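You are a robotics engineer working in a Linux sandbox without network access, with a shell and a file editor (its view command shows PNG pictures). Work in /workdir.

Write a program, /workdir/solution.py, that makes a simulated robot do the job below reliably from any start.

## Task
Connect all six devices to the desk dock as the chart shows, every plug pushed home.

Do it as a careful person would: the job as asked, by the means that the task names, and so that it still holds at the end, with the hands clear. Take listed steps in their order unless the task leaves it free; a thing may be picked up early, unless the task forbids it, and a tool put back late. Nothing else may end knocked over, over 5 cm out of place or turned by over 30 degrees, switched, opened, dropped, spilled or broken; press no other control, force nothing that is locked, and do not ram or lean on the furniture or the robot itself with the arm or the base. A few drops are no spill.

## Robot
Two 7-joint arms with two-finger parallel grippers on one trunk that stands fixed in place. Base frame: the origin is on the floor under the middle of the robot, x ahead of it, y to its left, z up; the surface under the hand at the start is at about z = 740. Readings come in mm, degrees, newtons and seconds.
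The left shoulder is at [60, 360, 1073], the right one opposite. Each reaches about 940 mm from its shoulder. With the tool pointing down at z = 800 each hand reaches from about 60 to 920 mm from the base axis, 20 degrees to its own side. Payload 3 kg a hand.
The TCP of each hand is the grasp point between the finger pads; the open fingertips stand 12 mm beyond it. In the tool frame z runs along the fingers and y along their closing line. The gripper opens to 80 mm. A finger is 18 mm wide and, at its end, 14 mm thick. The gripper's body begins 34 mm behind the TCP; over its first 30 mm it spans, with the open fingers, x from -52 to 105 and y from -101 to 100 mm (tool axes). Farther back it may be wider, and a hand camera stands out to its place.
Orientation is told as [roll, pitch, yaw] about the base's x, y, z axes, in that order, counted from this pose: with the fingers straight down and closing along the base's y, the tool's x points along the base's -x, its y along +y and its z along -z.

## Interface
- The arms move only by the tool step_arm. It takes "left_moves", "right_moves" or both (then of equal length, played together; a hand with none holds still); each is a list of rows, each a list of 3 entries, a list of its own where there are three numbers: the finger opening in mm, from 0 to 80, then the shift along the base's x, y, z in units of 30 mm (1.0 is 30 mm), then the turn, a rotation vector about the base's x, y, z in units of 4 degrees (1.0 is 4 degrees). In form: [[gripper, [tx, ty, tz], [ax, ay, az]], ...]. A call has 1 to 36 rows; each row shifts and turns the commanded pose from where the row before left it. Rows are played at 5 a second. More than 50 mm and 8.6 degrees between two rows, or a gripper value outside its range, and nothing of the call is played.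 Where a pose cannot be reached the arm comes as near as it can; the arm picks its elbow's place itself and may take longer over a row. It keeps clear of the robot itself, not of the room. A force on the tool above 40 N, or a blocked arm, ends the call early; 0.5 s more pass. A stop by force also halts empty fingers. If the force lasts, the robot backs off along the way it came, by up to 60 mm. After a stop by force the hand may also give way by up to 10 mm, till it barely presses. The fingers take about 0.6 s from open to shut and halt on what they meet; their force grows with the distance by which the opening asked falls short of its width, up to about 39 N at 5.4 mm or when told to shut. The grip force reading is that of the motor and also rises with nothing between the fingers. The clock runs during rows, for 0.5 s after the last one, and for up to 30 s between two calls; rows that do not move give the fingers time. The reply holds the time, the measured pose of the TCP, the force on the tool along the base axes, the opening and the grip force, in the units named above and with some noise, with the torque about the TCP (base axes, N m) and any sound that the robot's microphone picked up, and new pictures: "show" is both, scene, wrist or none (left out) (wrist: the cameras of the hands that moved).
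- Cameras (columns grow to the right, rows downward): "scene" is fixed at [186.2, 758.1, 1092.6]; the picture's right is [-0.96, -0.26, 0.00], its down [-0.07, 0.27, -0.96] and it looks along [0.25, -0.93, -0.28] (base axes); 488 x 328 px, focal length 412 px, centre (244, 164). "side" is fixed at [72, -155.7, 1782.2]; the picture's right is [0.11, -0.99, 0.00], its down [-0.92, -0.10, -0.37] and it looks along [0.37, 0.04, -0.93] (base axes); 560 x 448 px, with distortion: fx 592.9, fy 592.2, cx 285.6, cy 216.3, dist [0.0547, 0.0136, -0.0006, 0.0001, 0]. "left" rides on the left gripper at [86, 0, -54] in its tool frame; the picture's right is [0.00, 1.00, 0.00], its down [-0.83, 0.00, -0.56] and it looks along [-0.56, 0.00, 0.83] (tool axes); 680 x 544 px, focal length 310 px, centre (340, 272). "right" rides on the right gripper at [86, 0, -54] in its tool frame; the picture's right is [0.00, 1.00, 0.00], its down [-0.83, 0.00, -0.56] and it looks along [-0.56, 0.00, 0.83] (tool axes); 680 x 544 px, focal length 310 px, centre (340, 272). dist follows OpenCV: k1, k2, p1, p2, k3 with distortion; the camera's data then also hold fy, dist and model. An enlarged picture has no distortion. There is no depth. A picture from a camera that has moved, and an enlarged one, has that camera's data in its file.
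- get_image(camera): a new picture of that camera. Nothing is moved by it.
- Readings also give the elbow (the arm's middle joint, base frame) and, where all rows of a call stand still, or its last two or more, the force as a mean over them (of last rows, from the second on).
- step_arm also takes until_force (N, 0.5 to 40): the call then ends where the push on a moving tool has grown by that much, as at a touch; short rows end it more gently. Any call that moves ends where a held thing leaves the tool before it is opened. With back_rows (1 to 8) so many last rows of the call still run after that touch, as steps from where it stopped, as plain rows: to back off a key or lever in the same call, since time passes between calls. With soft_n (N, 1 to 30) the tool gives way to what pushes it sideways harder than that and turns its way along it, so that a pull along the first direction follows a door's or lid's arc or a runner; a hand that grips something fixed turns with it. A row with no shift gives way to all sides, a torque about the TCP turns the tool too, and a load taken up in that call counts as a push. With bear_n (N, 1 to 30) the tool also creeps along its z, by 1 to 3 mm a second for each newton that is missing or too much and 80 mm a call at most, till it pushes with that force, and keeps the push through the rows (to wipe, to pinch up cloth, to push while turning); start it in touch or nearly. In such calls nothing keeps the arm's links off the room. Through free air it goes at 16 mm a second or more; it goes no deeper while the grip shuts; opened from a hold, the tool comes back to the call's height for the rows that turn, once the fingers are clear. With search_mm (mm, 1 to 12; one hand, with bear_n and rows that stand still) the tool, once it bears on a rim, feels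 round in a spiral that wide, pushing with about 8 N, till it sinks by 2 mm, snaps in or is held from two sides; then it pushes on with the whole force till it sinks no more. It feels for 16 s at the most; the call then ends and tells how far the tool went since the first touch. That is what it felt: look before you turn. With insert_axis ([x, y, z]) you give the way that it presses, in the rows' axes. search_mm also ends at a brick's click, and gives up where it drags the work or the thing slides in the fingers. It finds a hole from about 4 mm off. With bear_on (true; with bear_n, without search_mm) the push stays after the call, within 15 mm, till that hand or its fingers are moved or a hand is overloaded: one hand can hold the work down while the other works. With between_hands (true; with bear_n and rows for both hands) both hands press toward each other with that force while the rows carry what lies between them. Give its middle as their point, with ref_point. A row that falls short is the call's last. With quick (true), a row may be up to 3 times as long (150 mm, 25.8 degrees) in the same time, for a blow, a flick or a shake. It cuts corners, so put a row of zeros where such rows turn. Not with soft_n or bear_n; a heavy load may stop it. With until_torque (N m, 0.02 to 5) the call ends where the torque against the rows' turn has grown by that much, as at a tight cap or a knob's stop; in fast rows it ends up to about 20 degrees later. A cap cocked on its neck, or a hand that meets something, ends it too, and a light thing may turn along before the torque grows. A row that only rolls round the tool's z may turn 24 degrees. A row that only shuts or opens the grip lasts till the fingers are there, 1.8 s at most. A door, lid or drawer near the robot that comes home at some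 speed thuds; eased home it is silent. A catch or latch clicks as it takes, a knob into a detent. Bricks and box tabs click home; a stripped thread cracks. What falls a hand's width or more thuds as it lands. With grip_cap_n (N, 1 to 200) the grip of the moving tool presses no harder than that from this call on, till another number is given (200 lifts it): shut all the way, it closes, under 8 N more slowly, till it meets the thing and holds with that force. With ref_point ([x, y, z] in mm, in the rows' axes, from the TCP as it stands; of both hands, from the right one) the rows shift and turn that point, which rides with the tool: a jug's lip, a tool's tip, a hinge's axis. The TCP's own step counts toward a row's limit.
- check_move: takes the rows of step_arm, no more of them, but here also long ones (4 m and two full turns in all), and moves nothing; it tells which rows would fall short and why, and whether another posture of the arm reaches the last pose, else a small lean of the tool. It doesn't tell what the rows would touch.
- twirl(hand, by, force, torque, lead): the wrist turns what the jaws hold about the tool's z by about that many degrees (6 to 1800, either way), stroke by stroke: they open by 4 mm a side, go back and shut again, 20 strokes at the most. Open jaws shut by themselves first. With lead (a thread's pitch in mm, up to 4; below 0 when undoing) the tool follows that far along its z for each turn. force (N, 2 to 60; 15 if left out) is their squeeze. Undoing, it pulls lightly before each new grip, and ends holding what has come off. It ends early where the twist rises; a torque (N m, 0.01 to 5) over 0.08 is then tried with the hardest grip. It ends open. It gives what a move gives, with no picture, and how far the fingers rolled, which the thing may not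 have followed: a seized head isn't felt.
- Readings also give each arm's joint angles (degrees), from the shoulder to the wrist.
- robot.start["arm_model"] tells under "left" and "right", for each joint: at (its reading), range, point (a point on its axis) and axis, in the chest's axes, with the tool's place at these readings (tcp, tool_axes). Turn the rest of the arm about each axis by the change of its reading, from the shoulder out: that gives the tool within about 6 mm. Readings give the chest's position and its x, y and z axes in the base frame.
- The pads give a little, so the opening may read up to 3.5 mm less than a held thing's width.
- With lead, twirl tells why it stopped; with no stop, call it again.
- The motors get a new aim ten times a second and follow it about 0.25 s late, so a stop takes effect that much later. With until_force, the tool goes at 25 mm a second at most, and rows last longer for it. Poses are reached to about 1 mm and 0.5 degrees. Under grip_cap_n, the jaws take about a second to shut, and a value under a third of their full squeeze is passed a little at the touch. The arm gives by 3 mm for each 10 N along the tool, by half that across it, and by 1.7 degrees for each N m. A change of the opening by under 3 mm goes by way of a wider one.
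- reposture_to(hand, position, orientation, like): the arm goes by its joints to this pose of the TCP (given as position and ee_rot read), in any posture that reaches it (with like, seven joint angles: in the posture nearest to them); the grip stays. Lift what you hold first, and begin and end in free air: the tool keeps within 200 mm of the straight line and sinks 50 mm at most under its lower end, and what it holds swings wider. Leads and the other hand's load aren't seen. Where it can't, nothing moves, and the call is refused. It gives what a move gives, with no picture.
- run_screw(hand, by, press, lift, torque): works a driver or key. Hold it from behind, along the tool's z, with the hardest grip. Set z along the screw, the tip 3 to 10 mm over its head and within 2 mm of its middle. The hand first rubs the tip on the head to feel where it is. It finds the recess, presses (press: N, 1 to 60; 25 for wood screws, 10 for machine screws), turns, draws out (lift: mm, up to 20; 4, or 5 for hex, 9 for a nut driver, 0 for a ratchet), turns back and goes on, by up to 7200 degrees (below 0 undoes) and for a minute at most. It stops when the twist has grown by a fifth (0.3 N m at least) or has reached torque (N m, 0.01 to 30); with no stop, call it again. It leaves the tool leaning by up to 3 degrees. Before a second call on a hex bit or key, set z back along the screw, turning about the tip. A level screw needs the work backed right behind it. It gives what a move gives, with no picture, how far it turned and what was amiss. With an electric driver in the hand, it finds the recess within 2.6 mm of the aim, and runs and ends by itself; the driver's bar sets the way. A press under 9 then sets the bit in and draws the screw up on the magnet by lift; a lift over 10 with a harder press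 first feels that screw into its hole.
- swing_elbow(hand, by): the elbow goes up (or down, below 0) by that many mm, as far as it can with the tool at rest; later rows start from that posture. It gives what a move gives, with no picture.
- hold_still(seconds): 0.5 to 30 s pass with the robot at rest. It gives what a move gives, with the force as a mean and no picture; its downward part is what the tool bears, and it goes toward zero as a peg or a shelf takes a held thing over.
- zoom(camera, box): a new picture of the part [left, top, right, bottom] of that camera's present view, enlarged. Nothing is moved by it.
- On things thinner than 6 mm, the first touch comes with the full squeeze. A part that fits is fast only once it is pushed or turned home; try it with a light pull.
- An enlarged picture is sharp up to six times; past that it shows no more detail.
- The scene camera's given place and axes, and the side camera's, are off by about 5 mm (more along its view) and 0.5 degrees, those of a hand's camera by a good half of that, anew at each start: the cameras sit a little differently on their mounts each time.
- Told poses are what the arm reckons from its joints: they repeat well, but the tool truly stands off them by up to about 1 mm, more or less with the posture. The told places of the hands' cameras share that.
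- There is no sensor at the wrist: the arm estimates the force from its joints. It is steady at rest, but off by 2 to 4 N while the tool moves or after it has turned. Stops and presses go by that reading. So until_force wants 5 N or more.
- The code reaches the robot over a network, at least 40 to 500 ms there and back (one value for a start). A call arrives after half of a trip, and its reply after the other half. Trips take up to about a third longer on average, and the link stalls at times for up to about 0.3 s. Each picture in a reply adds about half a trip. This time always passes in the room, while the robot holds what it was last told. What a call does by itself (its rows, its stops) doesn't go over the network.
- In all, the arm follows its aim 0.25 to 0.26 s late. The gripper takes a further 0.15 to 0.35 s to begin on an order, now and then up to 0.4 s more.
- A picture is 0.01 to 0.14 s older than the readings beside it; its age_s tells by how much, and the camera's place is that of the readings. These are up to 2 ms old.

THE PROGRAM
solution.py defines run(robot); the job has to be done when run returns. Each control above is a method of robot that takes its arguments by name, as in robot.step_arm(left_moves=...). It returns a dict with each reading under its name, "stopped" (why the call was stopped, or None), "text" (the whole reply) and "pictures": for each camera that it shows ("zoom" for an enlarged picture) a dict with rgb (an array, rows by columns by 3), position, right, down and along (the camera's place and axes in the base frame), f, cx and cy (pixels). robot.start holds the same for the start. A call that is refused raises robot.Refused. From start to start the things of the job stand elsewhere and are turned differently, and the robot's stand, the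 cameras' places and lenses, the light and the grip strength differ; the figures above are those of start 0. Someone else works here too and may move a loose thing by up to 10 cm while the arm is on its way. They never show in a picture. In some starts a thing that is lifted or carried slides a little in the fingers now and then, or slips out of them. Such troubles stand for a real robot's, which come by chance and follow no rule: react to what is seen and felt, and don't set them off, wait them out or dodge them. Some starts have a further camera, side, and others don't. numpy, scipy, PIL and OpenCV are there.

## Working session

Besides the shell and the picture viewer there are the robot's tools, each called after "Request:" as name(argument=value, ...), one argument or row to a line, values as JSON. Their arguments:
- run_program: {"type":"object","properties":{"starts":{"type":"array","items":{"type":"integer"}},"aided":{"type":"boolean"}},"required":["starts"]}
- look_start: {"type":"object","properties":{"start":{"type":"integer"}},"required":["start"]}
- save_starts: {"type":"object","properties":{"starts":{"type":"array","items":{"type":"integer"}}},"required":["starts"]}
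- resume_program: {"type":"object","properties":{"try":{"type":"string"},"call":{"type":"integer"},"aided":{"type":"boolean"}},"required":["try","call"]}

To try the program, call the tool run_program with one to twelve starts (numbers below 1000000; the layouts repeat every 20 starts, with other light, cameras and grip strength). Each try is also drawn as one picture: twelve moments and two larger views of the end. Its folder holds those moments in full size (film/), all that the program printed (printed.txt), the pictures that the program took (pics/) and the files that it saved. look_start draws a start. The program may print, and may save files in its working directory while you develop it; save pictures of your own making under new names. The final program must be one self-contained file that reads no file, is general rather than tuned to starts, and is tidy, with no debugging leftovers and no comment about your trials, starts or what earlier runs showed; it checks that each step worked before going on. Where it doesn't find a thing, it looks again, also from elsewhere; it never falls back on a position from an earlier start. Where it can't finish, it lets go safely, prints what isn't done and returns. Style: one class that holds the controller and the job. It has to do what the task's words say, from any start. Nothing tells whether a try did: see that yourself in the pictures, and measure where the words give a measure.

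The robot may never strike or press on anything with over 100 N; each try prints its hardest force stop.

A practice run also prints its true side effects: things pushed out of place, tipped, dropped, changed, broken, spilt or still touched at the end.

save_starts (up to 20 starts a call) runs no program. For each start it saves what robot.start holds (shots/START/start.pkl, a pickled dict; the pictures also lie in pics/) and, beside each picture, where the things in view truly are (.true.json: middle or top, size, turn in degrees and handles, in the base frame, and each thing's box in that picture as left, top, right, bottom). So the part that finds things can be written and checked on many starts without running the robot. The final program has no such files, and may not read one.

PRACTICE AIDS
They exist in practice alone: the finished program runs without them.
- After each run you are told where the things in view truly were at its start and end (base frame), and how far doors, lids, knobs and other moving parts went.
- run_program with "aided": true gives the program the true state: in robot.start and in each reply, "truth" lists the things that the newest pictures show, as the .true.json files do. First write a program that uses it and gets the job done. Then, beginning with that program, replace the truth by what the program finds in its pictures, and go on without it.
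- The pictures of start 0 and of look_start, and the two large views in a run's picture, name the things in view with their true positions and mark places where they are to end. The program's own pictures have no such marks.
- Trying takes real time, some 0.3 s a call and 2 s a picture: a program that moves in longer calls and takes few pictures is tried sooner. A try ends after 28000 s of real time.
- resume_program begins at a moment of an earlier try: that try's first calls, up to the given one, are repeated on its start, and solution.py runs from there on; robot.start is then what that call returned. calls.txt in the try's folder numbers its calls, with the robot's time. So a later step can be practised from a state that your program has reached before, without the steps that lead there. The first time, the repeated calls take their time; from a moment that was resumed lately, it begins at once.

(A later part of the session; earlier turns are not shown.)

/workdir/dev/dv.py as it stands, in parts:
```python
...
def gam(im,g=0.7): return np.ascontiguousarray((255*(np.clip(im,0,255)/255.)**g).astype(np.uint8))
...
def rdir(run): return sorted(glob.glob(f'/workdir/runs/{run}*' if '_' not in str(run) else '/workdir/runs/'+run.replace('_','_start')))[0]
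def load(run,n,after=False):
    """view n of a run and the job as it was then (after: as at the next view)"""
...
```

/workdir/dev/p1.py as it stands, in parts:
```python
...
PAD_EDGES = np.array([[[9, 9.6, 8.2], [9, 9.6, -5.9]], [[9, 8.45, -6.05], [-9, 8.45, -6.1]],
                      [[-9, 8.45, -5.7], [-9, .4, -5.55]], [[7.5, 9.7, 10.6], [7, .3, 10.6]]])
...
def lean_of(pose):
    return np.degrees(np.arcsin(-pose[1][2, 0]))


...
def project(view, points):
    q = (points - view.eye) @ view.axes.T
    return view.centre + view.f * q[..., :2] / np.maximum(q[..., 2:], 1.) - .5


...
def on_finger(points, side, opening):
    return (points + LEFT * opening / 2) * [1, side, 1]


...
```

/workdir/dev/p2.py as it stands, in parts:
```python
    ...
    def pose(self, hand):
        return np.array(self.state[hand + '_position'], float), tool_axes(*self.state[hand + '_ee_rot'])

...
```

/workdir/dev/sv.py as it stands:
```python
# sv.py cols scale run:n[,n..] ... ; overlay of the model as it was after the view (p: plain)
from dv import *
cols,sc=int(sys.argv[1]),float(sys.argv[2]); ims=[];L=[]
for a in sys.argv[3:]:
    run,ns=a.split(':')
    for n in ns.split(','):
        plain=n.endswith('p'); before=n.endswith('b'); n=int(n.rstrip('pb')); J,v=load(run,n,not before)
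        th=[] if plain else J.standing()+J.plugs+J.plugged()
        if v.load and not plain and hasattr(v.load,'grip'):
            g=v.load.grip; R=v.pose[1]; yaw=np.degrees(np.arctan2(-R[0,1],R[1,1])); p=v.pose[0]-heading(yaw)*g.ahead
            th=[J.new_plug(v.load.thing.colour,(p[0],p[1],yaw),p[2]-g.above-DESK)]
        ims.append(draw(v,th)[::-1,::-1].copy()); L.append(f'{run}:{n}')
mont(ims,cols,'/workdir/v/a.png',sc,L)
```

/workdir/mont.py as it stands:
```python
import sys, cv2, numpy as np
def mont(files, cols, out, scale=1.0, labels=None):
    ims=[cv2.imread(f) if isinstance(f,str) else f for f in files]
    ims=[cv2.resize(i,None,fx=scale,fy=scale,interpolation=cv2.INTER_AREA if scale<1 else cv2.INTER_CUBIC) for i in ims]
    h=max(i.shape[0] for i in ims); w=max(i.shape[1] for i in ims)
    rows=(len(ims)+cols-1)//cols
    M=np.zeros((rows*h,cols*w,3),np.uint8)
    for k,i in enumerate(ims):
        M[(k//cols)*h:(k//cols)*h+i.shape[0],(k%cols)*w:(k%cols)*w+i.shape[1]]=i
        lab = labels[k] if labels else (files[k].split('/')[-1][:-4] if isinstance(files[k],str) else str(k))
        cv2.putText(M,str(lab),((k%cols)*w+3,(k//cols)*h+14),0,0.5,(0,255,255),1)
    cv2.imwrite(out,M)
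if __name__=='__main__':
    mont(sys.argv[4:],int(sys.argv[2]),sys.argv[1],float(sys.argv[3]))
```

```bash
cd /workdir; sh() { awk -v a=$2 -v b=$3 '{ if (match($0,/#[0-9]+ t/)) n=substr($0,RSTART+1,RLENGTH-3)+0; if (n>=a && n<=b) print }' runs/$1/log.txt | sed -E 's/stopped in row ([0-9]+) \(\w+ hand\): the force on the tool/STOP\1/; s/ el\[[^]]*\]//' | cut -c1-${4:-200}; }; sh 018_start46 13 18;  echo; sh 018_start47 14 18; echo; sh 018_start44 37 39; echo; sh 018_start46 195 218
```

```text
    #14 t37.9 l n4 p[516.1, -8.6, 795.2] r[0.0, -14.0, 0.2] F[0.1, -1.8, -0.4] w61.9 q[-78, -58, 122, 119, 72, 36, -2]  
    #15 t41.1 l n34 p[540.1, -8.4, 796.2] r[0.5, -14.2, 0.5] F[-1.8, 1.1, 0.0] w61.9 q[-81, -60, 121, 115, 71, 37, -1] STOP12 changed by as much as was asked; the commanded pose now lies on the row's 
    #16 t42.5 l n24 p[541.3, -8.0, 796.7] r[0.6, -14.0, 1.0] F[-0.1, -0.5, 0.4] w61.9 q[-81, -60, 121, 115, 70, 38, 0] STOP3 passed its limit at 40 N (the readings are from after the stop); the comman
pushed dock short 5.0 [-0.1, -0.5, 0.4] True
    #17 t43.9 l n3 p[516.6, -8.5, 796.4] r[0.6, -14.0, 0.9] F[0.3, 0.5, -0.6] w61.9 q[-78, -59, 121, 119, 71, 36, 0]  
travel left [[474.0, -8.0, 877.0]] lean 6 lack -7.6 ends [19.6 30. ]
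    #18 t45.5 l n4 p[473.4, -7.1, 877.0] r[0.1, -6.0, 0.0] F[1.1, -0.4, 0.3] w80.1 q[-67, -48, 109, 125, 60, 48, 5]  
VIEW 7 #19 cpu 21
confirm dock [552.9  -8.    0. ] -> [552.7  -6.4   1.4] 0.75
travel left [[677.0, 333.0, 947.0]] lean 6 lack -18.0 ends [30. 30.]

    #14 t36.4 l n4 p[509.8, -6.8, 794.4] r[-0.1, -14.0, 0.2] F[-1.9, -0.3, 1.1] w62.1 q[-77, -58, 122, 120, 73, 36, -2]  
    #15 t39.6 l n34 p[534.0, -7.9, 794.7] r[-0.4, -13.9, -0.5] F[2.4, -1.5, 0.3] w62.1 q[-81, -59, 122, 117, 72, 37, -3] STOP13 changed by as much as was asked; the commanded pose now lies on the row'
    #16 t41.5 l n24 p[541.7, -8.6, 795.1] r[-0.3, -14.0, -0.6] F[-2.5, 0.9, 2.2] w62.1 q[-82, -60, 122, 115, 72, 37, -3] STOP7 passed its limit at 40 N (the readings are from after the stop); the comm
    #17 t43.1 l n21 p[544.8, -8.9, 794.4] r[-0.4, -13.4, -0.3] F[0.2, 0.5, -1.0] w62.1 q[-83, -60, 122, 115, 72, 38, -3] STOP5 changed by as much as was asked; the commanded pose now lies on the row's
    #18 t44.7 l n20 p[545.3, -9.0, 794.2] r[0.0, -13.5, -0.2] F[-1.8, -0.2, 0.5] w62.1 q[-82, -60, 122, 114, 71, 38, -2] STOP5 changed by as much as was asked; the commanded pose now lies on the row's
pushed dock short -3.8 [-1.8, -0.2, 0.5] True

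    #37 t77.2 l n7 p[510.5, 328.5, 785.8] r[0.1, -43.0, -0.2] F[-1.3, 1.2, 0.6] w32.3 q[-96, -52, 120, 146, 159, 34, -109]  
    #38 t80.7 l n16 p[537.7, 328.2, 785.1] r[0.0, -42.9, 0.2] F[-0.3, -1.1, -0.4] w32.3 q[-99, -54, 121, 141, 156, 33, -107] STOP14 passed its limit at 40 N (the readings are from after the stop); the
    #39 t82.5 l n5 p[542.3, 329.6, 784.9] r[0.2, -42.7, -0.1] F[-11.7, 0.6, -1.3] w32.3 q[-100, -54, 121, 141, 155, 33, -106]  
pushed router short -1.7 [-11.7, 0.6, -1.3] False

    #196 t362.4 r n2 p[442.1, -306.7, 778.1] r[-0.1, -27.9, -14.2] F[-0.2, 0.3, 0.0] w26.0 q[-82, -54, 122, 151, 133, 24, -62]  
    #197 t363.5 r n2 p[442.0, -305.6, 770.9] r[0.0, -27.9, -14.2] F[-1.2, 1.0, 0.1] w26.0 q[-83, -54, 123, 150, 135, 24, -63]  
    #198 t365.6 r n6 p[442.1, -306.4, 756.6] r[0.1, -28.2, -14.7] F[1.4, -1.5, 0.7] w26.0 q[-84, -58, 125, 149, 138, 25, -63]  
    #199 t367.1 r n2 p[442.1, -306.4, 756.5] r[0.1, -28.2, -14.7] F[1.3, -1.6, 0.8] w11.5 q[-84, -58, 125, 149, 138, 25, -63]  
gripped -0.5 ahead -20.0 high 0.2 [1.3, -1.6, 0.8]
draped 0
    #200 t369.0 r n5 p[441.7, -306.3, 796.4] r[0.1, -28.2, -14.7] F[1.5, -0.6, -1.7] w11.5 q[-81, -50, 119, 152, 131, 21, -62]  
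travel right [[502.0, -293.0, 797.0]] lean 28 lack -18.0 ends [30. 30.]
    #201 t370.6 r n4 p[501.7, -293.3, 797.3] r[0.2, -27.9, -0.2] F[2.6, -1.3, -0.1] w11.5 q[-86, -55, 116, 146, 125, 32, -72]  
    #202 t371.8 r n2 p[502.3, -293.4, 768.4] r[0.2, -27.8, -0.2] F[0.6, -1.3, -1.0] w11.5 q[-89, -59, 120, 144, 130, 34, -74]  
VIEW 37 #203 cpu 43
port red microphone 0.2 0.7 0.97
    #204 t374.3 r n6 p[526.2, -293.1, 779.2] r[-0.3, -28.4, 0.0] F[2.1, -2.4, -0.2] w11.5 q[-91, -59, 119, 141, 127, 32, -72]  
    #205 t376.8 r n8 p[542.2, -293.7, 779.1] r[0.2, -27.7, -0.2] F[-7.8, 1.2, -0.8] w11.5 q[-94, -60, 119, 138, 124, 33, -70]  
INSERT red microphone snap False short [-3.6  0.5  0. ] [-7.8, 1.2, -0.8] False None
    #206 t377.9 r n2 p[543.3, -293.2, 779.1] r[0.2, -27.7, -0.2] F[-10.5, 0.0, -0.7] w11.5 q[-94, -60, 119, 138, 123, 33, -70]  
INSERT red microphone snap False short [-4.7 -0.   0. ] [-10.5, 0.0, -0.7] False None
    #207 t379.1 r n2 p[546.6, -293.3, 779.1] r[0.3, -27.7, -0.2] F[-11.5, 1.7, -0.1] w11.5 q[-94, -60, 119, 138, 123, 33, -70]  ['heard: snap']
INSERT red microphone snap True short [-8.   0.1  0. ] [-11.5, 1.7, -0.1] False snap
    #208 t381.1 r n2 p[546.6, -293.3, 779.1] r[0.3, -27.7, -0.2] F[-1.8, 0.6, 0.1] w16.5 q[-94, -60, 119, 138, 123, 33, -70]  
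    #209 t382.7 r n4 p[532.6, -292.9, 810.0] r[0.3, -27.7, -0.2] F[0.0, 1.5, -0.2] w16.5 q[-90, -55, 115, 142, 119, 32, -68]  
NEXT green speaker blu157 yel156 gre152
travel right [[435.0, -216.0, 818.0]] lean 36 lack -1.5 ends [12.5 30. ]
    #210 t385.9 r n8 p[435.5, -216.3, 817.9] r[0.0, -36.2, -44.9] F[-1.5, 2.3, -0.5] w44.5 q[-110, -35, 158, 133, 126, -29, -32]  
VIEW 38 #211 cpu 44
  cand yellow [ 412. -227.   62.]0.03 [ 395. -336.   12.]0.02 [ 357. -213.   88.]0.05 [ 414. -219.   13.]0.03 [ 394. -332.    6.]0.02
  cand green [ 443. -231.  -66.]0.85 [ 442. -230.  -64.]0.83 [ 443. -233.  -68.]0.85
sighted green [ 441.7 -227.3  -58. ] -> [ 442.6 -231.   -66. ] 0.85
pick green namespace(lean=36, ahead=-26, above=np.float64(11.098271203131628), width=12, opening=26, crossed=np.True_)
travel right [[432.0, -207.0, 779.0]] lean 36 lack -11.5 ends [30.  23.5]
    #212 t389.9 r n5 p[432.2, -210.3, 786.3] r[0.1, -36.1, -61.2] F[-1.5, 1.6, 0.1] w26.6 q[-106, -49, 146, 118, 163, -33, -56]  ['right hand out of reach, approached as far as the arm can: row 4 (row
    #213 t390.9 r n2 p[432.2, -210.8, 783.9] r[0.2, -35.6, -62.3] F[-2.0, 1.8, 0.1] w26.6 q[-106, -49, 146, 117, 164, -33, -56]  ['right hand out of reach, approached as far as the arm can: row 1 (row
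    #214 t391.9 r n2 p[431.3, -210.9, 782.7] r[0.8, -35.7, -63.1] F[-1.7, 2.4, 0.5] w26.6 q[-106, -49, 146, 118, 164, -33, -55]  ['right hand out of reach, approached as far as the arm can: row 1 (row
TROUBLE the right hand falls short
NEXT yellow router blu157 yel156 gre212
travel right [[431.0, -211.0, 1000.0]] lean 0 lack -1.5 ends [12.7 30. ]
    #215 t394.1 r n12 p[430.5, -212.0, 889.4] r[-4.5, -18.1, -30.0] F[-1.4, 0.9, -1.0] w26.6 q[-118, -20, 151, 127, 163, -33, -101]  ['right hand out of reach, approached as far as the arm can: row 6 
    #216 t395.1 r n10 p[429.2, -213.0, 895.2] r[-4.1, -18.5, -30.1] F[0.2, 0.5, -0.6] w26.6 q[-117, -18, 150, 128, 162, -33, -100]  ['right hand out of reach, approached as far as the arm can: row 1 (
    #217 t400.4 r n0 p[380.1, -410.5, 1150.0] r[-0.1, 0.0, 0.1] F[-1.0, 1.8, -1.0] w26.6 q[-3, -44, -5, 146, -3, 78, -6]  
    #218 t403.2 l n0 p[430.3, 260.0, 1020.0] r[0.1, 0.1, 0.2] F[0.5, -1.7, 1.7] w21.3 q[-46, -46, 58, 150, 42, 67, -18]  
travel left [[469.0, 371.0, 818.0]] lean 36 lack -18.0 ends [30. 30.]
```

```bash
cd /workdir; cat > dev/sh.sh <<'E'
#!/bin/bash
awk -v a=$2 -v b=$3 '{ if (match($0,/#[0-9]+ t/)) n=substr($0,RSTART+1,RLENGTH-3)+0; if (n>=a && n<=b) print }' /workdir/runs/${1/_/_start}/log.txt | sed -E 's/stopped in row ([0-9]+) \(\w+ hand\): the force on the tool/STOP\1/; s/ el\[[^]]*\]//; s/ q\[[^]]*\]//; s/changed by as much as was aske.*//; s/^ +//' | cut -c1-${4:-170}
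E
chmod +x dev/sh.sh; dev/sh.sh 018_47 202 213; grep -n "INSERT blue dock" runs/018_start47/log.txt | cut -c1-120; grep INSERT runs/018_start46/log.txt | cut -c1-120; cd dev; python sv.py 3 0.75 018_47:39,40,41 018_46:38,46,37
```

```text
#202 t344.6 l n4 p[500.2, 264.7, 807.3] r[-0.2, -35.9, -0.2] F[0.2, -1.6, -0.8] w21.1  
NEXT yellow router yel152 whi157 red157 gre157
travel left [[449.0, 353.0, 818.0]] lean 36 lack -6.9 ends [18.9 20.9]
#203 t347.3 l n7 p[449.4, 352.9, 818.5] r[0.0, -36.1, 36.9] F[-0.5, -1.2, 0.8] w44.0  
VIEW 39 #204 cpu 48
cand yellow [458. 353. -19.]0.73 [458. 353. -20.]0.72 [462. 372.  58.]0.37 [458. 354. -15.]0.72 [458. 368.  22.]0.33
cand white [499. 346. -26.]0.13
sighted yellow [459.2 360.4  36.5] -> [458.2 353.  -19. ] 0.73
pick yellow namespace(lean=36, ahead=-24, above=np.float64(9.598271203131628), width=16, opening=30, crossed=np.True_)
travel left [[436.0, 361.0, 779.0]] lean 36 lack -8.8 ends [20.8 30. ]
#205 t351.8 l n9 p[435.6, 361.2, 778.2] r[0.2, -36.0, -19.3] F[0.7, -1.0, 0.8] w30.0  
#206 t352.9 l n2 p[435.7, 360.9, 770.6] r[0.2, -36.0, -19.2] F[1.1, 0.3, 1.0] w30.0  
#207 t354.8 l n6 p[435.5, 360.9, 756.9] r[-0.3, -35.8, -18.9] F[-0.8, -0.3, 1.4] w30.0  
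#208 t356.1 l n2 p[435.4, 360.9, 756.5] r[-0.2, -35.6, -18.9] F[-1.5, -1.3, 0.8] w15.4  
gripped -0.6 ahead -24.0 high 0.3 [-1.5, -1.3, 0.8]
draped 20
#209 t358.2 l n7 p[405.8, 370.9, 761.4] r[-0.3, -35.9, -18.9] F[0.6, -0.9, -0.6] w15.4  
#210 t359.7 l n4 p[405.3, 371.3, 795.1] r[-0.3, -35.9, -18.8] F[1.6, -0.8, 0.4] w15.4  
travel left [[490.0, 371.0, 796.0]] lean 36 lack -18.0 ends [30. 30.]
#211 t361.4 l n5 p[490.8, 370.2, 796.1] r[0.1, -36.2, 0.1] F[0.6, -1.2, 0.7] w15.4  
#212 t362.5 l n2 p[488.7, 370.8, 765.8] r[-0.1, -35.9, -0.3] F[0.3, -1.1, 0.5] w15.4  
VIEW 40 #213 cpu 50
port yellow router 0.8 4.0 0.9
TROUBLE the yellow port of the router is not where it was
lay down yellow (np.float64(-150.0), array([488.9, 370.8,   0. ]))
travel left [[465.0, 371.0, 792.0]] lean 36 lack -18.0 ends [30. 30.]
310:INSERT blue dock snap False short [0.7 0.4 0.4] [-17.8, 1.2, 4.7] False None
312:INSERT blue dock snap False short [-0.6  0.4  0.7] [-22.6, 1.9, 5.7] False None
314:INSERT blue dock snap False short [-2.2  0.3  0.6] [-22.5, 1.2, 4.8] False None
316:INSERT blue dock snap False short [-4.7  0.5  0.5] [-23.6, 0.6, 4.3] False None
318:INSERT blue dock snap False short [-8.1  0.5  0. ] [-22.3, 2.1, 5.9] False None
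320:INSERT blue dock snap False short [-8.1  0.5  0. ] [-28.7, 2.7, 6.2] False None
335:INSERT blue dock snap True short [ 0.1  0.5 -0.7] [-16.7, 4.9, 4.0] False snap
INSERT black dock snap False short [-1.7 -1.1 -0.1] [-10.9, 2.9, 2.4] False None
INSERT black dock snap True short [-4.5 -1.   0. ] [-9.6, 0.8, 1.3] False snap
INSERT blue dock snap False short [-1.1  0.1  0.2] [-10.0, 2.0, 3.1] False None
INSERT blue dock snap True short [-3.1  0.1  0. ] [-14.9, 2.8, 4.7] False snap
INSERT yellow dock snap True short [-1.6  0.5  0.1] [-10.9, 1.7, 1.1] False snap
INSERT white dock snap False short [-2.8 -0.2  0. ] [-9.8, -1.6, 1.9] False None
INSERT white dock snap True short [-4.5 -0.4  0. ] [-10.2, -1.6, 2.2] False snap
INSERT red dock snap False short [-1.6 -0.7 -0.2] [-10.4, -1.5, 1.7] False None
INSERT red dock snap True short [-4.9 -0.5 -0.1] [-9.3, -0.7, 2.6] False snap
INSERT green dock snap False short [-1.9 -0.5  0.5] [-9.7, -0.5, 0.1] False None
INSERT green dock snap True short [-5.  -0.6  0.3] [-7.5, -0.8, -0.1] False snap
INSERT white projector snap True short [-1.2 -0.4  1.1] [-14.4, 0.7, -2.5] False snap
INSERT red microphone snap False short [-3.6  0.5  0. ] [-7.8, 1.2, -0.8] False None
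INSERT red microphone snap False short [-4.7 -0.   0. ] [-10.5, 0.0, -0.7] False None
INSERT red microphone snap True short [-8.   0.1  0. ] [-11.5, 1.7, -0.1] False snap
INSERT yellow router snap False short [-1.3  0.4  0.6] [-11.1, -0.6, -4.5] False None
INSERT yellow router snap True short [-4.5  0.3  0.5] [-9.5, -1.4, -3.9] False snap
INSERT blue drive snap True short [ 0.5 -0.4  0.5] [-17.6, 1.9, 0.8] False snap
INSERT green speaker snap True short [ 3.5 -1.2 -1.1] [-2.1, -0.5, 0.5] True snap
```

View /workdir/v/a.png

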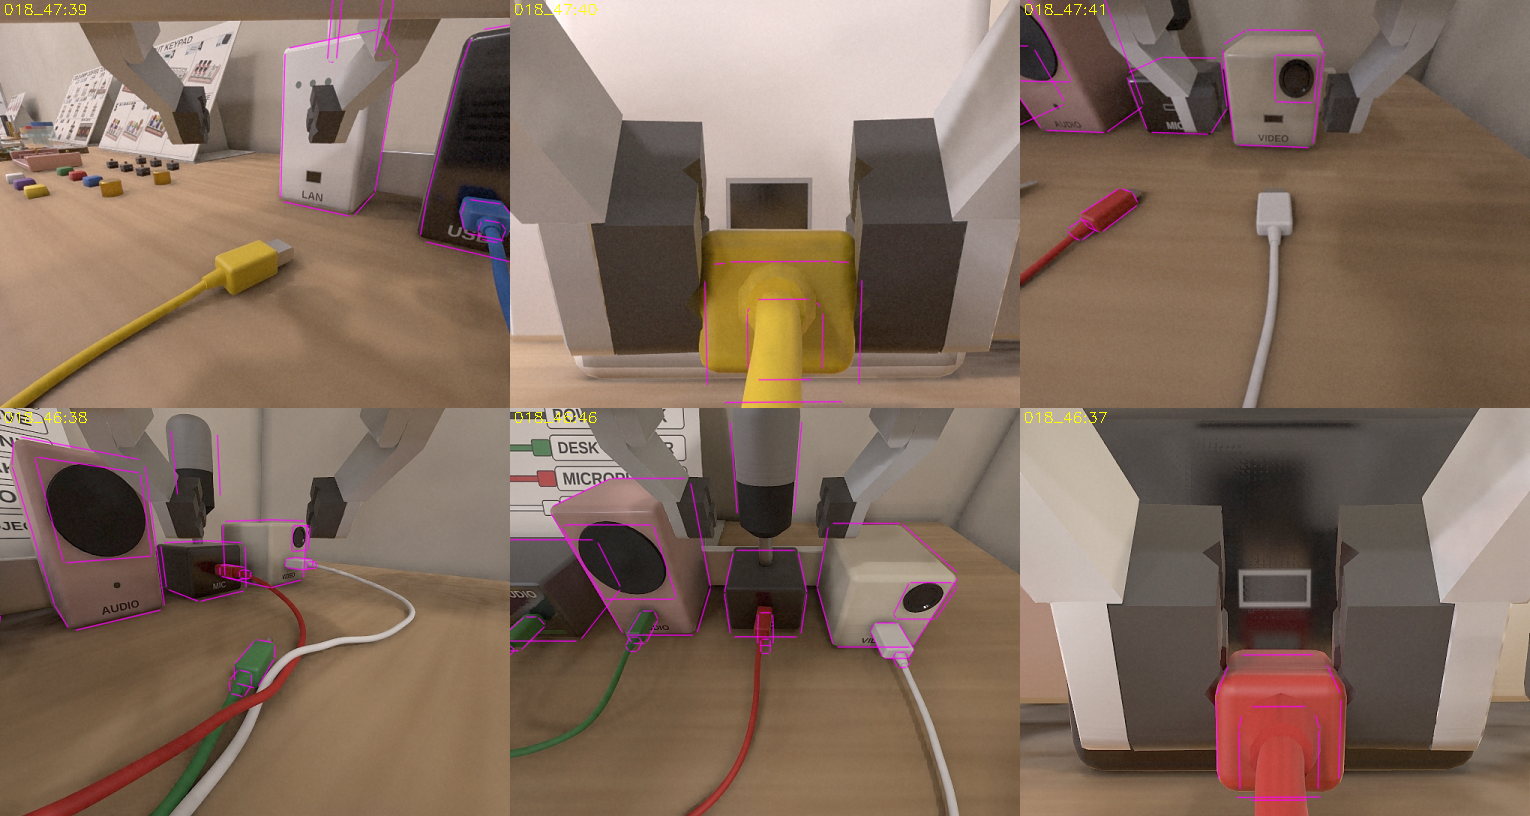

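```bash
cd /workdir/dev; for r in ../runs/018*; do echo -n "$(basename $r) "; grep "^port" $r/log.txt | awk '{printf "%s/%s:%s,%s ", substr($2,1,2),substr($3,1,2),$(NF-2),$(NF-1)}'; echo; done; python - <<'E'
from dv import *
for n in range(28,52):
    J,v=load('018_47',n)
    if v.f>1000:
        d=pickle.load(open(rdir('018_47')+f'/v{n:03d}.pkl','rb'))['view']
        print(n,v.hand,(d['eye']-v.pose[0])@v.pose[1],(d['axes']@v.pose[1])[2],round(lean_of(v.pose)),J.mount[v.hand])
E
../dev/sh.sh 018_47 212 216 400; grep -n "zoom\|get_image" ../runs/018_start47/calls.txt | sed -n 38,42p | cut -c1-200
```

```text
018_start42 re/do:-0.2,0.0 gr/do:-0.2,0.2 wh/do:0.0,0.0 bl/do:0.2,0.0 bl/do:0.0,0.0 ye/do:0.3,0.0 bl/dr:0.7,0.3 ye/ro:0.6,1.0 re/mi:-0.5,-0.2 wh/pr:-0.9,0.0 gr/sp:-0.6,-0.2 
018_start44 gr/do:-0.2,0.7 re/do:0.0,0.4 wh/do:0.0,0.4 bl/do:-1.2,0.0 bl/do:0.0,0.0 ye/do:0.2,0.2 ye/ro:-0.9,0.2 bl/dr:-1.4,-0.5 wh/pr:-0.9,0.3 gr/sp:-1.0,0.2 re/mi:-0.8,-0.2 
018_start46 bl/do:-0.2,-0.8 bl/do:1.0,0.7 ye/do:0.0,0.7 wh/do:-0.2,1.1 re/do:-0.2,1.2 gr/do:-0.2,1.2 wh/pr:-0.4,0.3 re/mi:0.2,0.7 ye/ro:-0.2,-0.2 bl/dr:-0.2,-0.6 gr/sp:-0.5,0.7 
018_start47 re/do:-2.8,-0.6 gr/do:0.2,-0.4 wh/do:-0.2,-0.6 bl/do:3.0,0.8 bl/do:0.2,1.4 ye/do:-0.2,1.5 bl/dr:1.0,2.4 ye/ro:0.8,4.0 wh/pr:-0.4,-0.6 re/mi:0.2,-0.8 gr/sp:-0.5,-0.5 ye/ro:1.2,3.4 
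018_start48 gr/do:1.2,0.8 re/do:0.2,0.4 wh/do:0.0,0.8 bl/do:-1.0,1.2 bl/do:0.3,1.1 ye/do:-0.2,1.1 bl/dr:0.7,0.7 ye/ro:0.0,0.7 re/mi:-0.5,0.8 wh/pr:-0.4,0.6 gr/sp:0.0,0.8 
018_start49 gr/do:-1.6,0.4 re/do:0.4,0.6 bl/do:0.6,0.2 bl/do:0.0,0.4 ye/do:-0.2,0.4 wh/do:-0.4,0.4 gr/sp:0.0,0.7 re/mi:0.3,0.6 wh/pr:-0.8,0.4 bl/dr:-0.8,-0.2 ye/ro:-0.4,0.3 
018_start50 wh/do:-0.6,0.6 re/do:-0.2,0.7 gr/do:0.0,1.1 bl/do:2.7,-0.2 bl/do:-0.5,-0.2 ye/do:0.3,0.2 bl/dr:1.4,1.0 ye/ro:1.8,1.4 gr/sp:0.2,1.0 wh/pr:-0.6,0.8 
018_start51 gr/do:-1.2,0.6 wh/do:0.6,0.6 re/do:-0.2,0.7 ye/do:0.0,0.8 bl/do:-0.2,1.0 bl/do:-0.2,0.8 bl/dr:-1.0,1.1 ye/ro:-0.6,1.8 gr/sp:0.0,0.7 re/mi:-0.8,0.8 wh/pr:-0.4,0.3 
28 right [ 86.21   0.45 -54.67] [-0.56 -0.    0.83] 14 [ 1.6  -1.75  1.85 -0.23]
31 left [ 87.61   0.1  -55.16] [-0.56 -0.    0.83] 6 [-2.85  1.25 -2.35  0.42]
33 left [ 87.35   0.55 -55.29] [-0.56 -0.    0.83] 14 [-2.85  1.25 -2.35  0.42]
36 left [ 87.13   0.37 -55.34] [-0.56  0.    0.83] 14 [-2.85  1.25 -2.35  0.42]
38 left [ 86.57   0.47 -55.43] [-0.56  0.    0.83] 36 [-2.85  1.25 -2.35  0.42]
40 left [ 86.99   0.46 -55.32] [-0.56  0.    0.83] 36 [-2.85  1.25 -2.35  0.42]
42 right [ 85.82   0.97 -55.16] [-0.56 -0.    0.83] 14 [ 1.6  -1.75  1.85 -0.23]
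44 right [ 85.99   0.78 -54.88] [-0.56  0.    0.83] 32 [ 1.6  -1.75  1.85 -0.23]
46 right [ 85.9    0.92 -54.47] [-0.56 -0.    0.83] 36 [ 1.6  -1.75  1.85 -0.23]
50 left [ 86.56  -0.16 -55.79] [-0.56 -0.    0.83] 36 [-2.85  1.25 -2.35  0.42]
#212 t362.5 l n2 p[488.7, 370.8, 765.8] r[-0.1, -35.9, -0.3] F[0.3, -1.1, 0.5] w15.4  
VIEW 40 #213 cpu 50
port yellow router 0.8 4.0 0.9
TROUBLE the yellow port of the router is not where it was
lay down yellow (np.float64(-150.0), array([488.9, 370.8,   0. ]))
travel left [[465.0, 371.0, 792.0]] lean 36 lack -18.0 ends [30. 30.]
#214 t364.5 l n3 p[464.7, 371.0, 791.5] r[-0.1, -35.9, 0.3] F[1.0, -1.0, -2.6] w15.4  
#215 t365.6 l n2 p[464.9, 370.3, 771.1] r[0.1, -36.3, 0.1] F[-1.2, 0.3, 1.2] w15.4  
#216 t367.8 l n7 p[465.8, 371.1, 758.5] r[-0.2, -34.8, -0.1] F[1.1, -1.3, 0.4] w15.4 STOP7 
190:190 324.9 s get_image
198:198 336.9 s zoom
204:204 347.5 s get_image
213:213 362.7 s zoom
223:223 381.9 s get_image
```

```bash
cd /workdir/dev; cat > pe.py <<'E'
from dv import *
ims=[];L=[]
for a in sys.argv[1:]:
    run,ns=a.split(':')
    for n in ns.split(','):
        J,v=load(run,int(n)); im=gam(v.rgb[:,:,::-1]); tcp,R=v.pose
        for side in (-1,1):
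            for e in PAD_EDGES:
                u=project(v,tcp+on_finger(e,side,v.opening)@R.T); cv2.line(im,tuple((u[0]*16).astype(int)),tuple((u[1]*16).astype(int)),(0,255,0),1,cv2.LINE_AA,4)
        ims.append(im[::-1,::-1].copy()); L.append(f'{run}:{n}')
mont(ims,3,'/workdir/v/a.png',.75,L)
E
python pe.py 018_47:40,50,38,31,0,46
```

```text
(no output)
```

View /workdir/v/a.png

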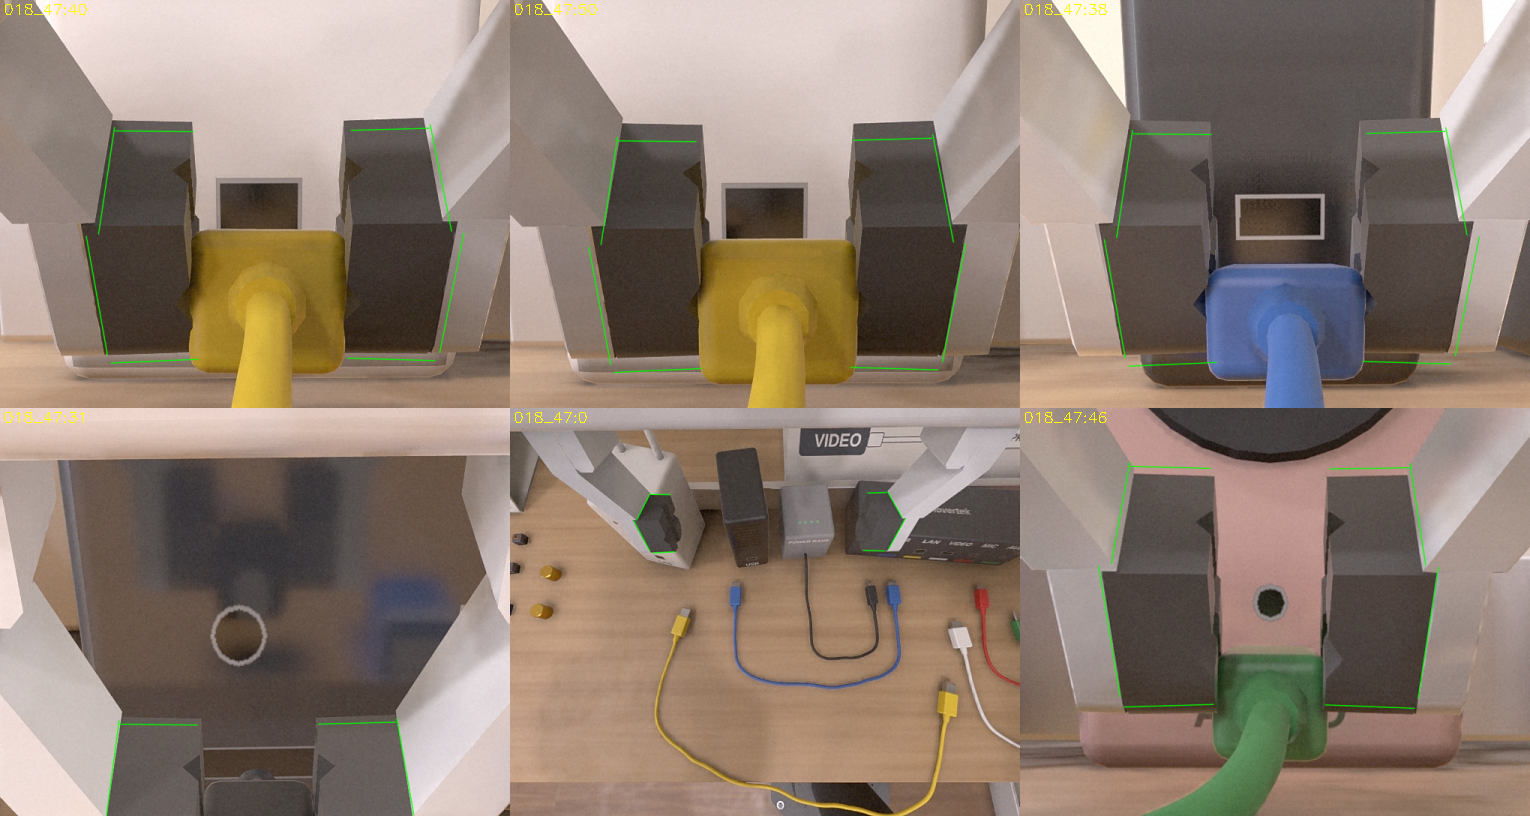

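```bash
cd /workdir/dev; ./sh.sh 018_47 152 177 150 | grep -v "^cand\|^travel"; python sv.py 3 0.75 018_47:32,33,34
```

```text
#152 t266.6 l n2 p[483.1, 47.1, 755.9] r[0.0, -13.8, 0.3] F[-0.8, 0.9, 0.1] w15.1  
gripped -0.9 ahead -19.5 high 0.3 [-0.8, 0.9, 0.1]
draped 0
#153 t268.3 l n5 p[482.7, 47.1, 796.4] r[0.0, -13.8, 0.3] F[-1.9, 0.0, -0.3] w15.1  
#154 t269.4 l n2 p[498.3, 44.8, 796.3] r[0.0, -13.8, -0.2] F[-1.5, -0.1, -1.3] w15.1  
#155 t270.4 l n2 p[498.1, 44.2, 771.0] r[0.2, -14.3, -0.2] F[-0.5, -0.9, -0.6] w15.1  
VIEW 33 #156 cpu 41
port blue dock 0.2 1.4 0.99
#157 t272.7 l n6 p[523.7, 44.2, 778.0] r[-0.1, -14.0, 0.2] F[-1.0, 0.9, -0.7] w15.1  
#158 t275.2 l n9 p[536.6, 44.3, 777.8] r[-0.2, -13.5, 0.0] F[-17.8, 1.2, 4.7] w14.9  
INSERT blue dock snap False short [0.7 0.4 0.4] [-17.8, 1.2, 4.7] False None
#159 t276.3 l n2 p[537.9, 44.3, 777.5] r[-0.1, -13.2, 0.0] F[-22.6, 1.9, 5.7] w14.9  
INSERT blue dock snap False short [-0.6  0.4  0.7] [-22.6, 1.9, 5.7] False None
#160 t277.4 l n2 p[539.5, 44.4, 777.6] r[-0.1, -13.1, 0.0] F[-22.5, 1.2, 4.8] w14.9  
INSERT blue dock snap False short [-2.2  0.3  0.6] [-22.5, 1.2, 4.8] False None
#161 t278.5 l n2 p[542.0, 44.2, 777.7] r[-0.1, -13.1, 0.0] F[-23.6, 0.6, 4.3] w14.9  
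INSERT blue dock snap False short [-4.7  0.5  0.5] [-23.6, 0.6, 4.3] False None
#162 t279.6 l n2 p[545.4, 44.2, 778.2] r[-0.1, -13.2, 0.0] F[-22.3, 2.1, 5.9] w14.9  
INSERT blue dock snap False short [-8.1  0.5  0. ] [-22.3, 2.1, 5.9] False None
#163 t280.6 l n2 p[545.4, 44.2, 778.2] r[-0.1, -13.0, 0.1] F[-28.7, 2.7, 6.2] w14.9  
INSERT blue dock snap False short [-8.1  0.5  0. ] [-28.7, 2.7, 6.2] False None
#164 t282.7 l n2 p[545.6, 44.4, 777.5] r[-0.1, -12.8, 0.2] F[-3.7, -0.2, 1.2] w20.8  
#165 t284.2 l n4 p[545.4, 45.0, 811.8] r[-0.2, -13.8, 0.2] F[-4.1, -1.8, 2.5] w20.8  
#166 t285.3 l n2 p[530.5, 44.9, 843.3] r[-0.1, -14.2, -0.3] F[2.7, 0.3, 0.6] w43.7  
VIEW 34 #167 cpu 41
inspect blue dock -3.0 0.3 -1 0.73
pick blue namespace(lean=14, ahead=-20, above=np.float64(9.920845775708967), width=16, opening=25.0, crossed=np.False_)
#168 t288.2 l n7 p[534.4, 45.0, 800.4] r[0.1, -13.8, 0.1] F[0.5, -1.5, -0.2] w24.8  
#169 t289.3 l n2 p[533.7, 44.8, 792.1] r[0.3, -14.3, 0.0] F[0.4, 0.6, -0.9] w24.8  
#170 t291.2 l n6 p[534.0, 44.5, 777.7] r[0.1, -13.8, 0.1] F[-0.3, -1.1, 3.5] w24.8  
#171 t292.5 l n2 p[534.1, 44.9, 777.8] r[-0.4, -14.0, 0.3] F[-0.2, -0.3, 4.1] w15.1  
gripped -0.9 ahead -19.9 high -0.2 [-0.2, -0.3, 4.1]
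#172 t294.2 l n5 p[536.9, 44.2, 778.4] r[0.3, -13.3, -0.1] F[-16.7, 4.9, 4.0] w15.1  ['heard: snap']
INSERT blue dock snap True short [ 0.1  0.5 -0.7] [-16.7, 4.9, 4.0] False snap
#173 t296.5 l n2 p[536.9, 44.1, 778.5] r[0.2, -13.2, -0.1] F[-1.0, -1.4, 0.1] w21.1  
#174 t297.9 l n4 p[533.4, 44.4, 812.3] r[0.4, -13.7, -0.1] F[-0.4, -1.2, -2.1] w21.1  
NEXT yellow dock blu151 yel4 yel152 whi157 red157 gre157
#175 t300.1 l n6 p[335.3, -2.6, 812.0] r[-0.3, -14.3, -15.5] F[1.4, -1.6, -3.7] w44.0  
VIEW 35 #176 cpu 42
sighted yellow [352.1  -7.2 -15.5] -> [353.6  -4.4 -17. ] 0.77
pick yellow namespace(lean=14, ahead=-20, above=np.float64(8.420845775708967), width=16, opening=30, crossed=np.False_)
#177 t303.8 l n2 p[334.7, 1.3, 777.8] r[0.2, -14.0, -16.9] F[0.8, -1.8, -3.4] w30.0  
```

View /workdir/v/a.png

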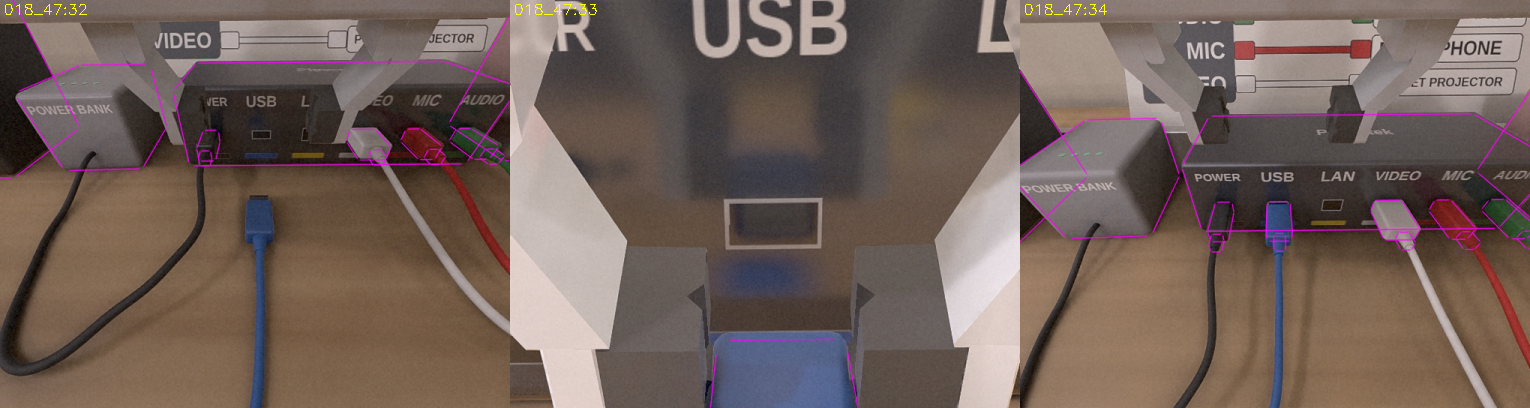

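```bash
cd /workdir/dev; python - <<'E'
import glob,re,numpy as np
for r in sorted(glob.glob('/workdir/runs/018*')):
    o=[];v=0
    for l in open(r+'/log.txt'):
        if l.startswith('VIEW'): v=l.split()[1]
        m=re.match(r'(sighted|confirm) ([a-z ]+) \[(.*?)\] -> \[(.*?)\] (.*)',l)
        if m:
            a,b=(np.array(m[k].split(),float) for k in (3,4))
            if np.abs(a-b)[:2].max()>(14 if m[1]=='sighted' else 7) or abs(a[2]-b[2])>20 or (m[1]=='sighted' and float(m[5])<.52): o.append(f'v{v} {m[2][:5]} {(b-a).round()} {m[5]}')
    print(r[-2:],*o[:9],sep=' | ')
E
./sh.sh 018_46 256 275 130| grep -v "^cand"
```

```text
42 | v21 green [ 36.  -9. -18.] 0.85 | v41 green [ 40. -52. -38.] 0.87
44 | v34 blue [30. 23. 14.] 0.88
46 | v21 speak [1. 9. 2.] 0.8 | v30 red [17.  3. -4.] 0.81 | v41 blue [22. 15.  3.] 0.87
47 | v11 route [  1. -15.  -0.] 0.76 | v20 micro [ 0. -9.  1.] 0.67 | v39 yello [ -1.  -7. -56.] 0.73
48 | v18 route [  1. -10.   0.] 0.72 | v38 yello [ 19.  25. 129.] 0.73
49
50 | v23 speak [ 2. 10.  0.] 0.83 | v26 red [-20.  -1.  -3.] 0.75
51
#257 t475.1 r n5 p[432.8, -207.0, 778.9] r[-0.2, -36.3, -66.0] F[-1.7, 1.0, 0.0] w26.6  
#258 t476.3 r n2 p[432.5, -207.9, 770.4] r[-0.1, -35.8, -66.6] F[-1.2, 1.1, 0.3] w26.6  
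#259 t478.3 r n6 p[432.3, -207.4, 758.5] r[-0.2, -35.4, -66.4] F[-1.8, -0.8, 6.2] w26.6  
#260 t479.9 r n2 p[433.1, -206.6, 759.3] r[0.5, -35.7, -66.6] F[-0.3, 0.4, 6.0] w11.2  
gripped -0.8 ahead -26.2 high 1.9 [-0.3, 0.4, 6.0]
draped 36
#261 t482.3 r n7 p[419.2, -177.8, 761.1] r[0.3, -35.9, -66.6] F[0.9, -0.8, 1.1] w11.2  
#262 t484.1 r n5 p[418.9, -177.9, 799.9] r[0.3, -35.9, -66.6] F[0.5, -0.1, 0.4] w11.2  
travel right [[490.0, -193.0, 799.0]] lean 36 lack -14.0 ends [30. 26.]
#263 t487.1 r n11 p[490.2, -193.8, 798.7] r[-0.1, -36.0, 0.2] F[1.2, -1.3, 0.5] w11.2  
#264 t488.3 r n2 p[490.3, -193.7, 768.6] r[-0.1, -36.0, 0.1] F[1.4, -1.8, 1.1] w11.2  
VIEW 44 #265 cpu 54
port green speaker -0.5 0.7 1.0
#266 t490.8 r n6 p[515.7, -194.3, 781.0] r[-0.1, -36.0, -0.3] F[1.1, -0.7, 0.4] w11.2  
#267 t493.8 r n11 p[530.8, -192.8, 782.1] r[0.2, -35.3, 0.0] F[-2.1, -0.5, 0.5] w11.2 STOP11 
INSERT green speaker snap True short [ 3.5 -1.2 -1.1] [-2.1, -0.5, 0.5] True snap
#268 t495.4 r n2 p[531.7, -192.7, 781.5] r[0.2, -35.3, 0.0] F[0.1, -1.2, 1.2] w17.1  
#269 t497.0 r n4 p[511.6, -192.5, 810.2] r[0.2, -35.3, 0.0] F[-0.2, -0.3, -0.1] w17.1  
travel right [[519.0, -389.0, 843.0]] lean 14 lack -2.6 ends [23.2 20.8]
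#270 t499.3 r n6 p[518.7, -389.5, 842.8] r[0.2, -14.2, -0.2] F[0.0, -0.8, -0.5] w44.2  
VIEW 45 #271 cpu 54
inspect white projector 0.2 0.0 0 0.61
travel right [[510.0, -293.0, 873.0]] lean 14 lack -7.1 ends [20.3 26.4]
#272 t501.6 r n4 p[510.4, -293.1, 873.5] r[-0.1, -13.9, 0.2] F[-0.4, -0.3, 0.6] w44.2  
VIEW 46 #273 cpu 54
inspect red microphone 5.9 0.0 -8 0.43
travel right [[522.0, -194.0, 858.0]] lean 14 lack -6.6 ends [26.1 18.6]
#274 t503.9 r n4 p[522.5, -193.9, 858.3] r[-0.1, -13.9, 0.2] F[0.2, -0.9, -0.4] w44.2  
VIEW 47 #275 cpu 55
inspect green speaker 1.8 2.1 1 0.77
travel right [[515.0, -101.0, 858.0]] lean 14 lack -6.6 ends [18.6 28.8]
```

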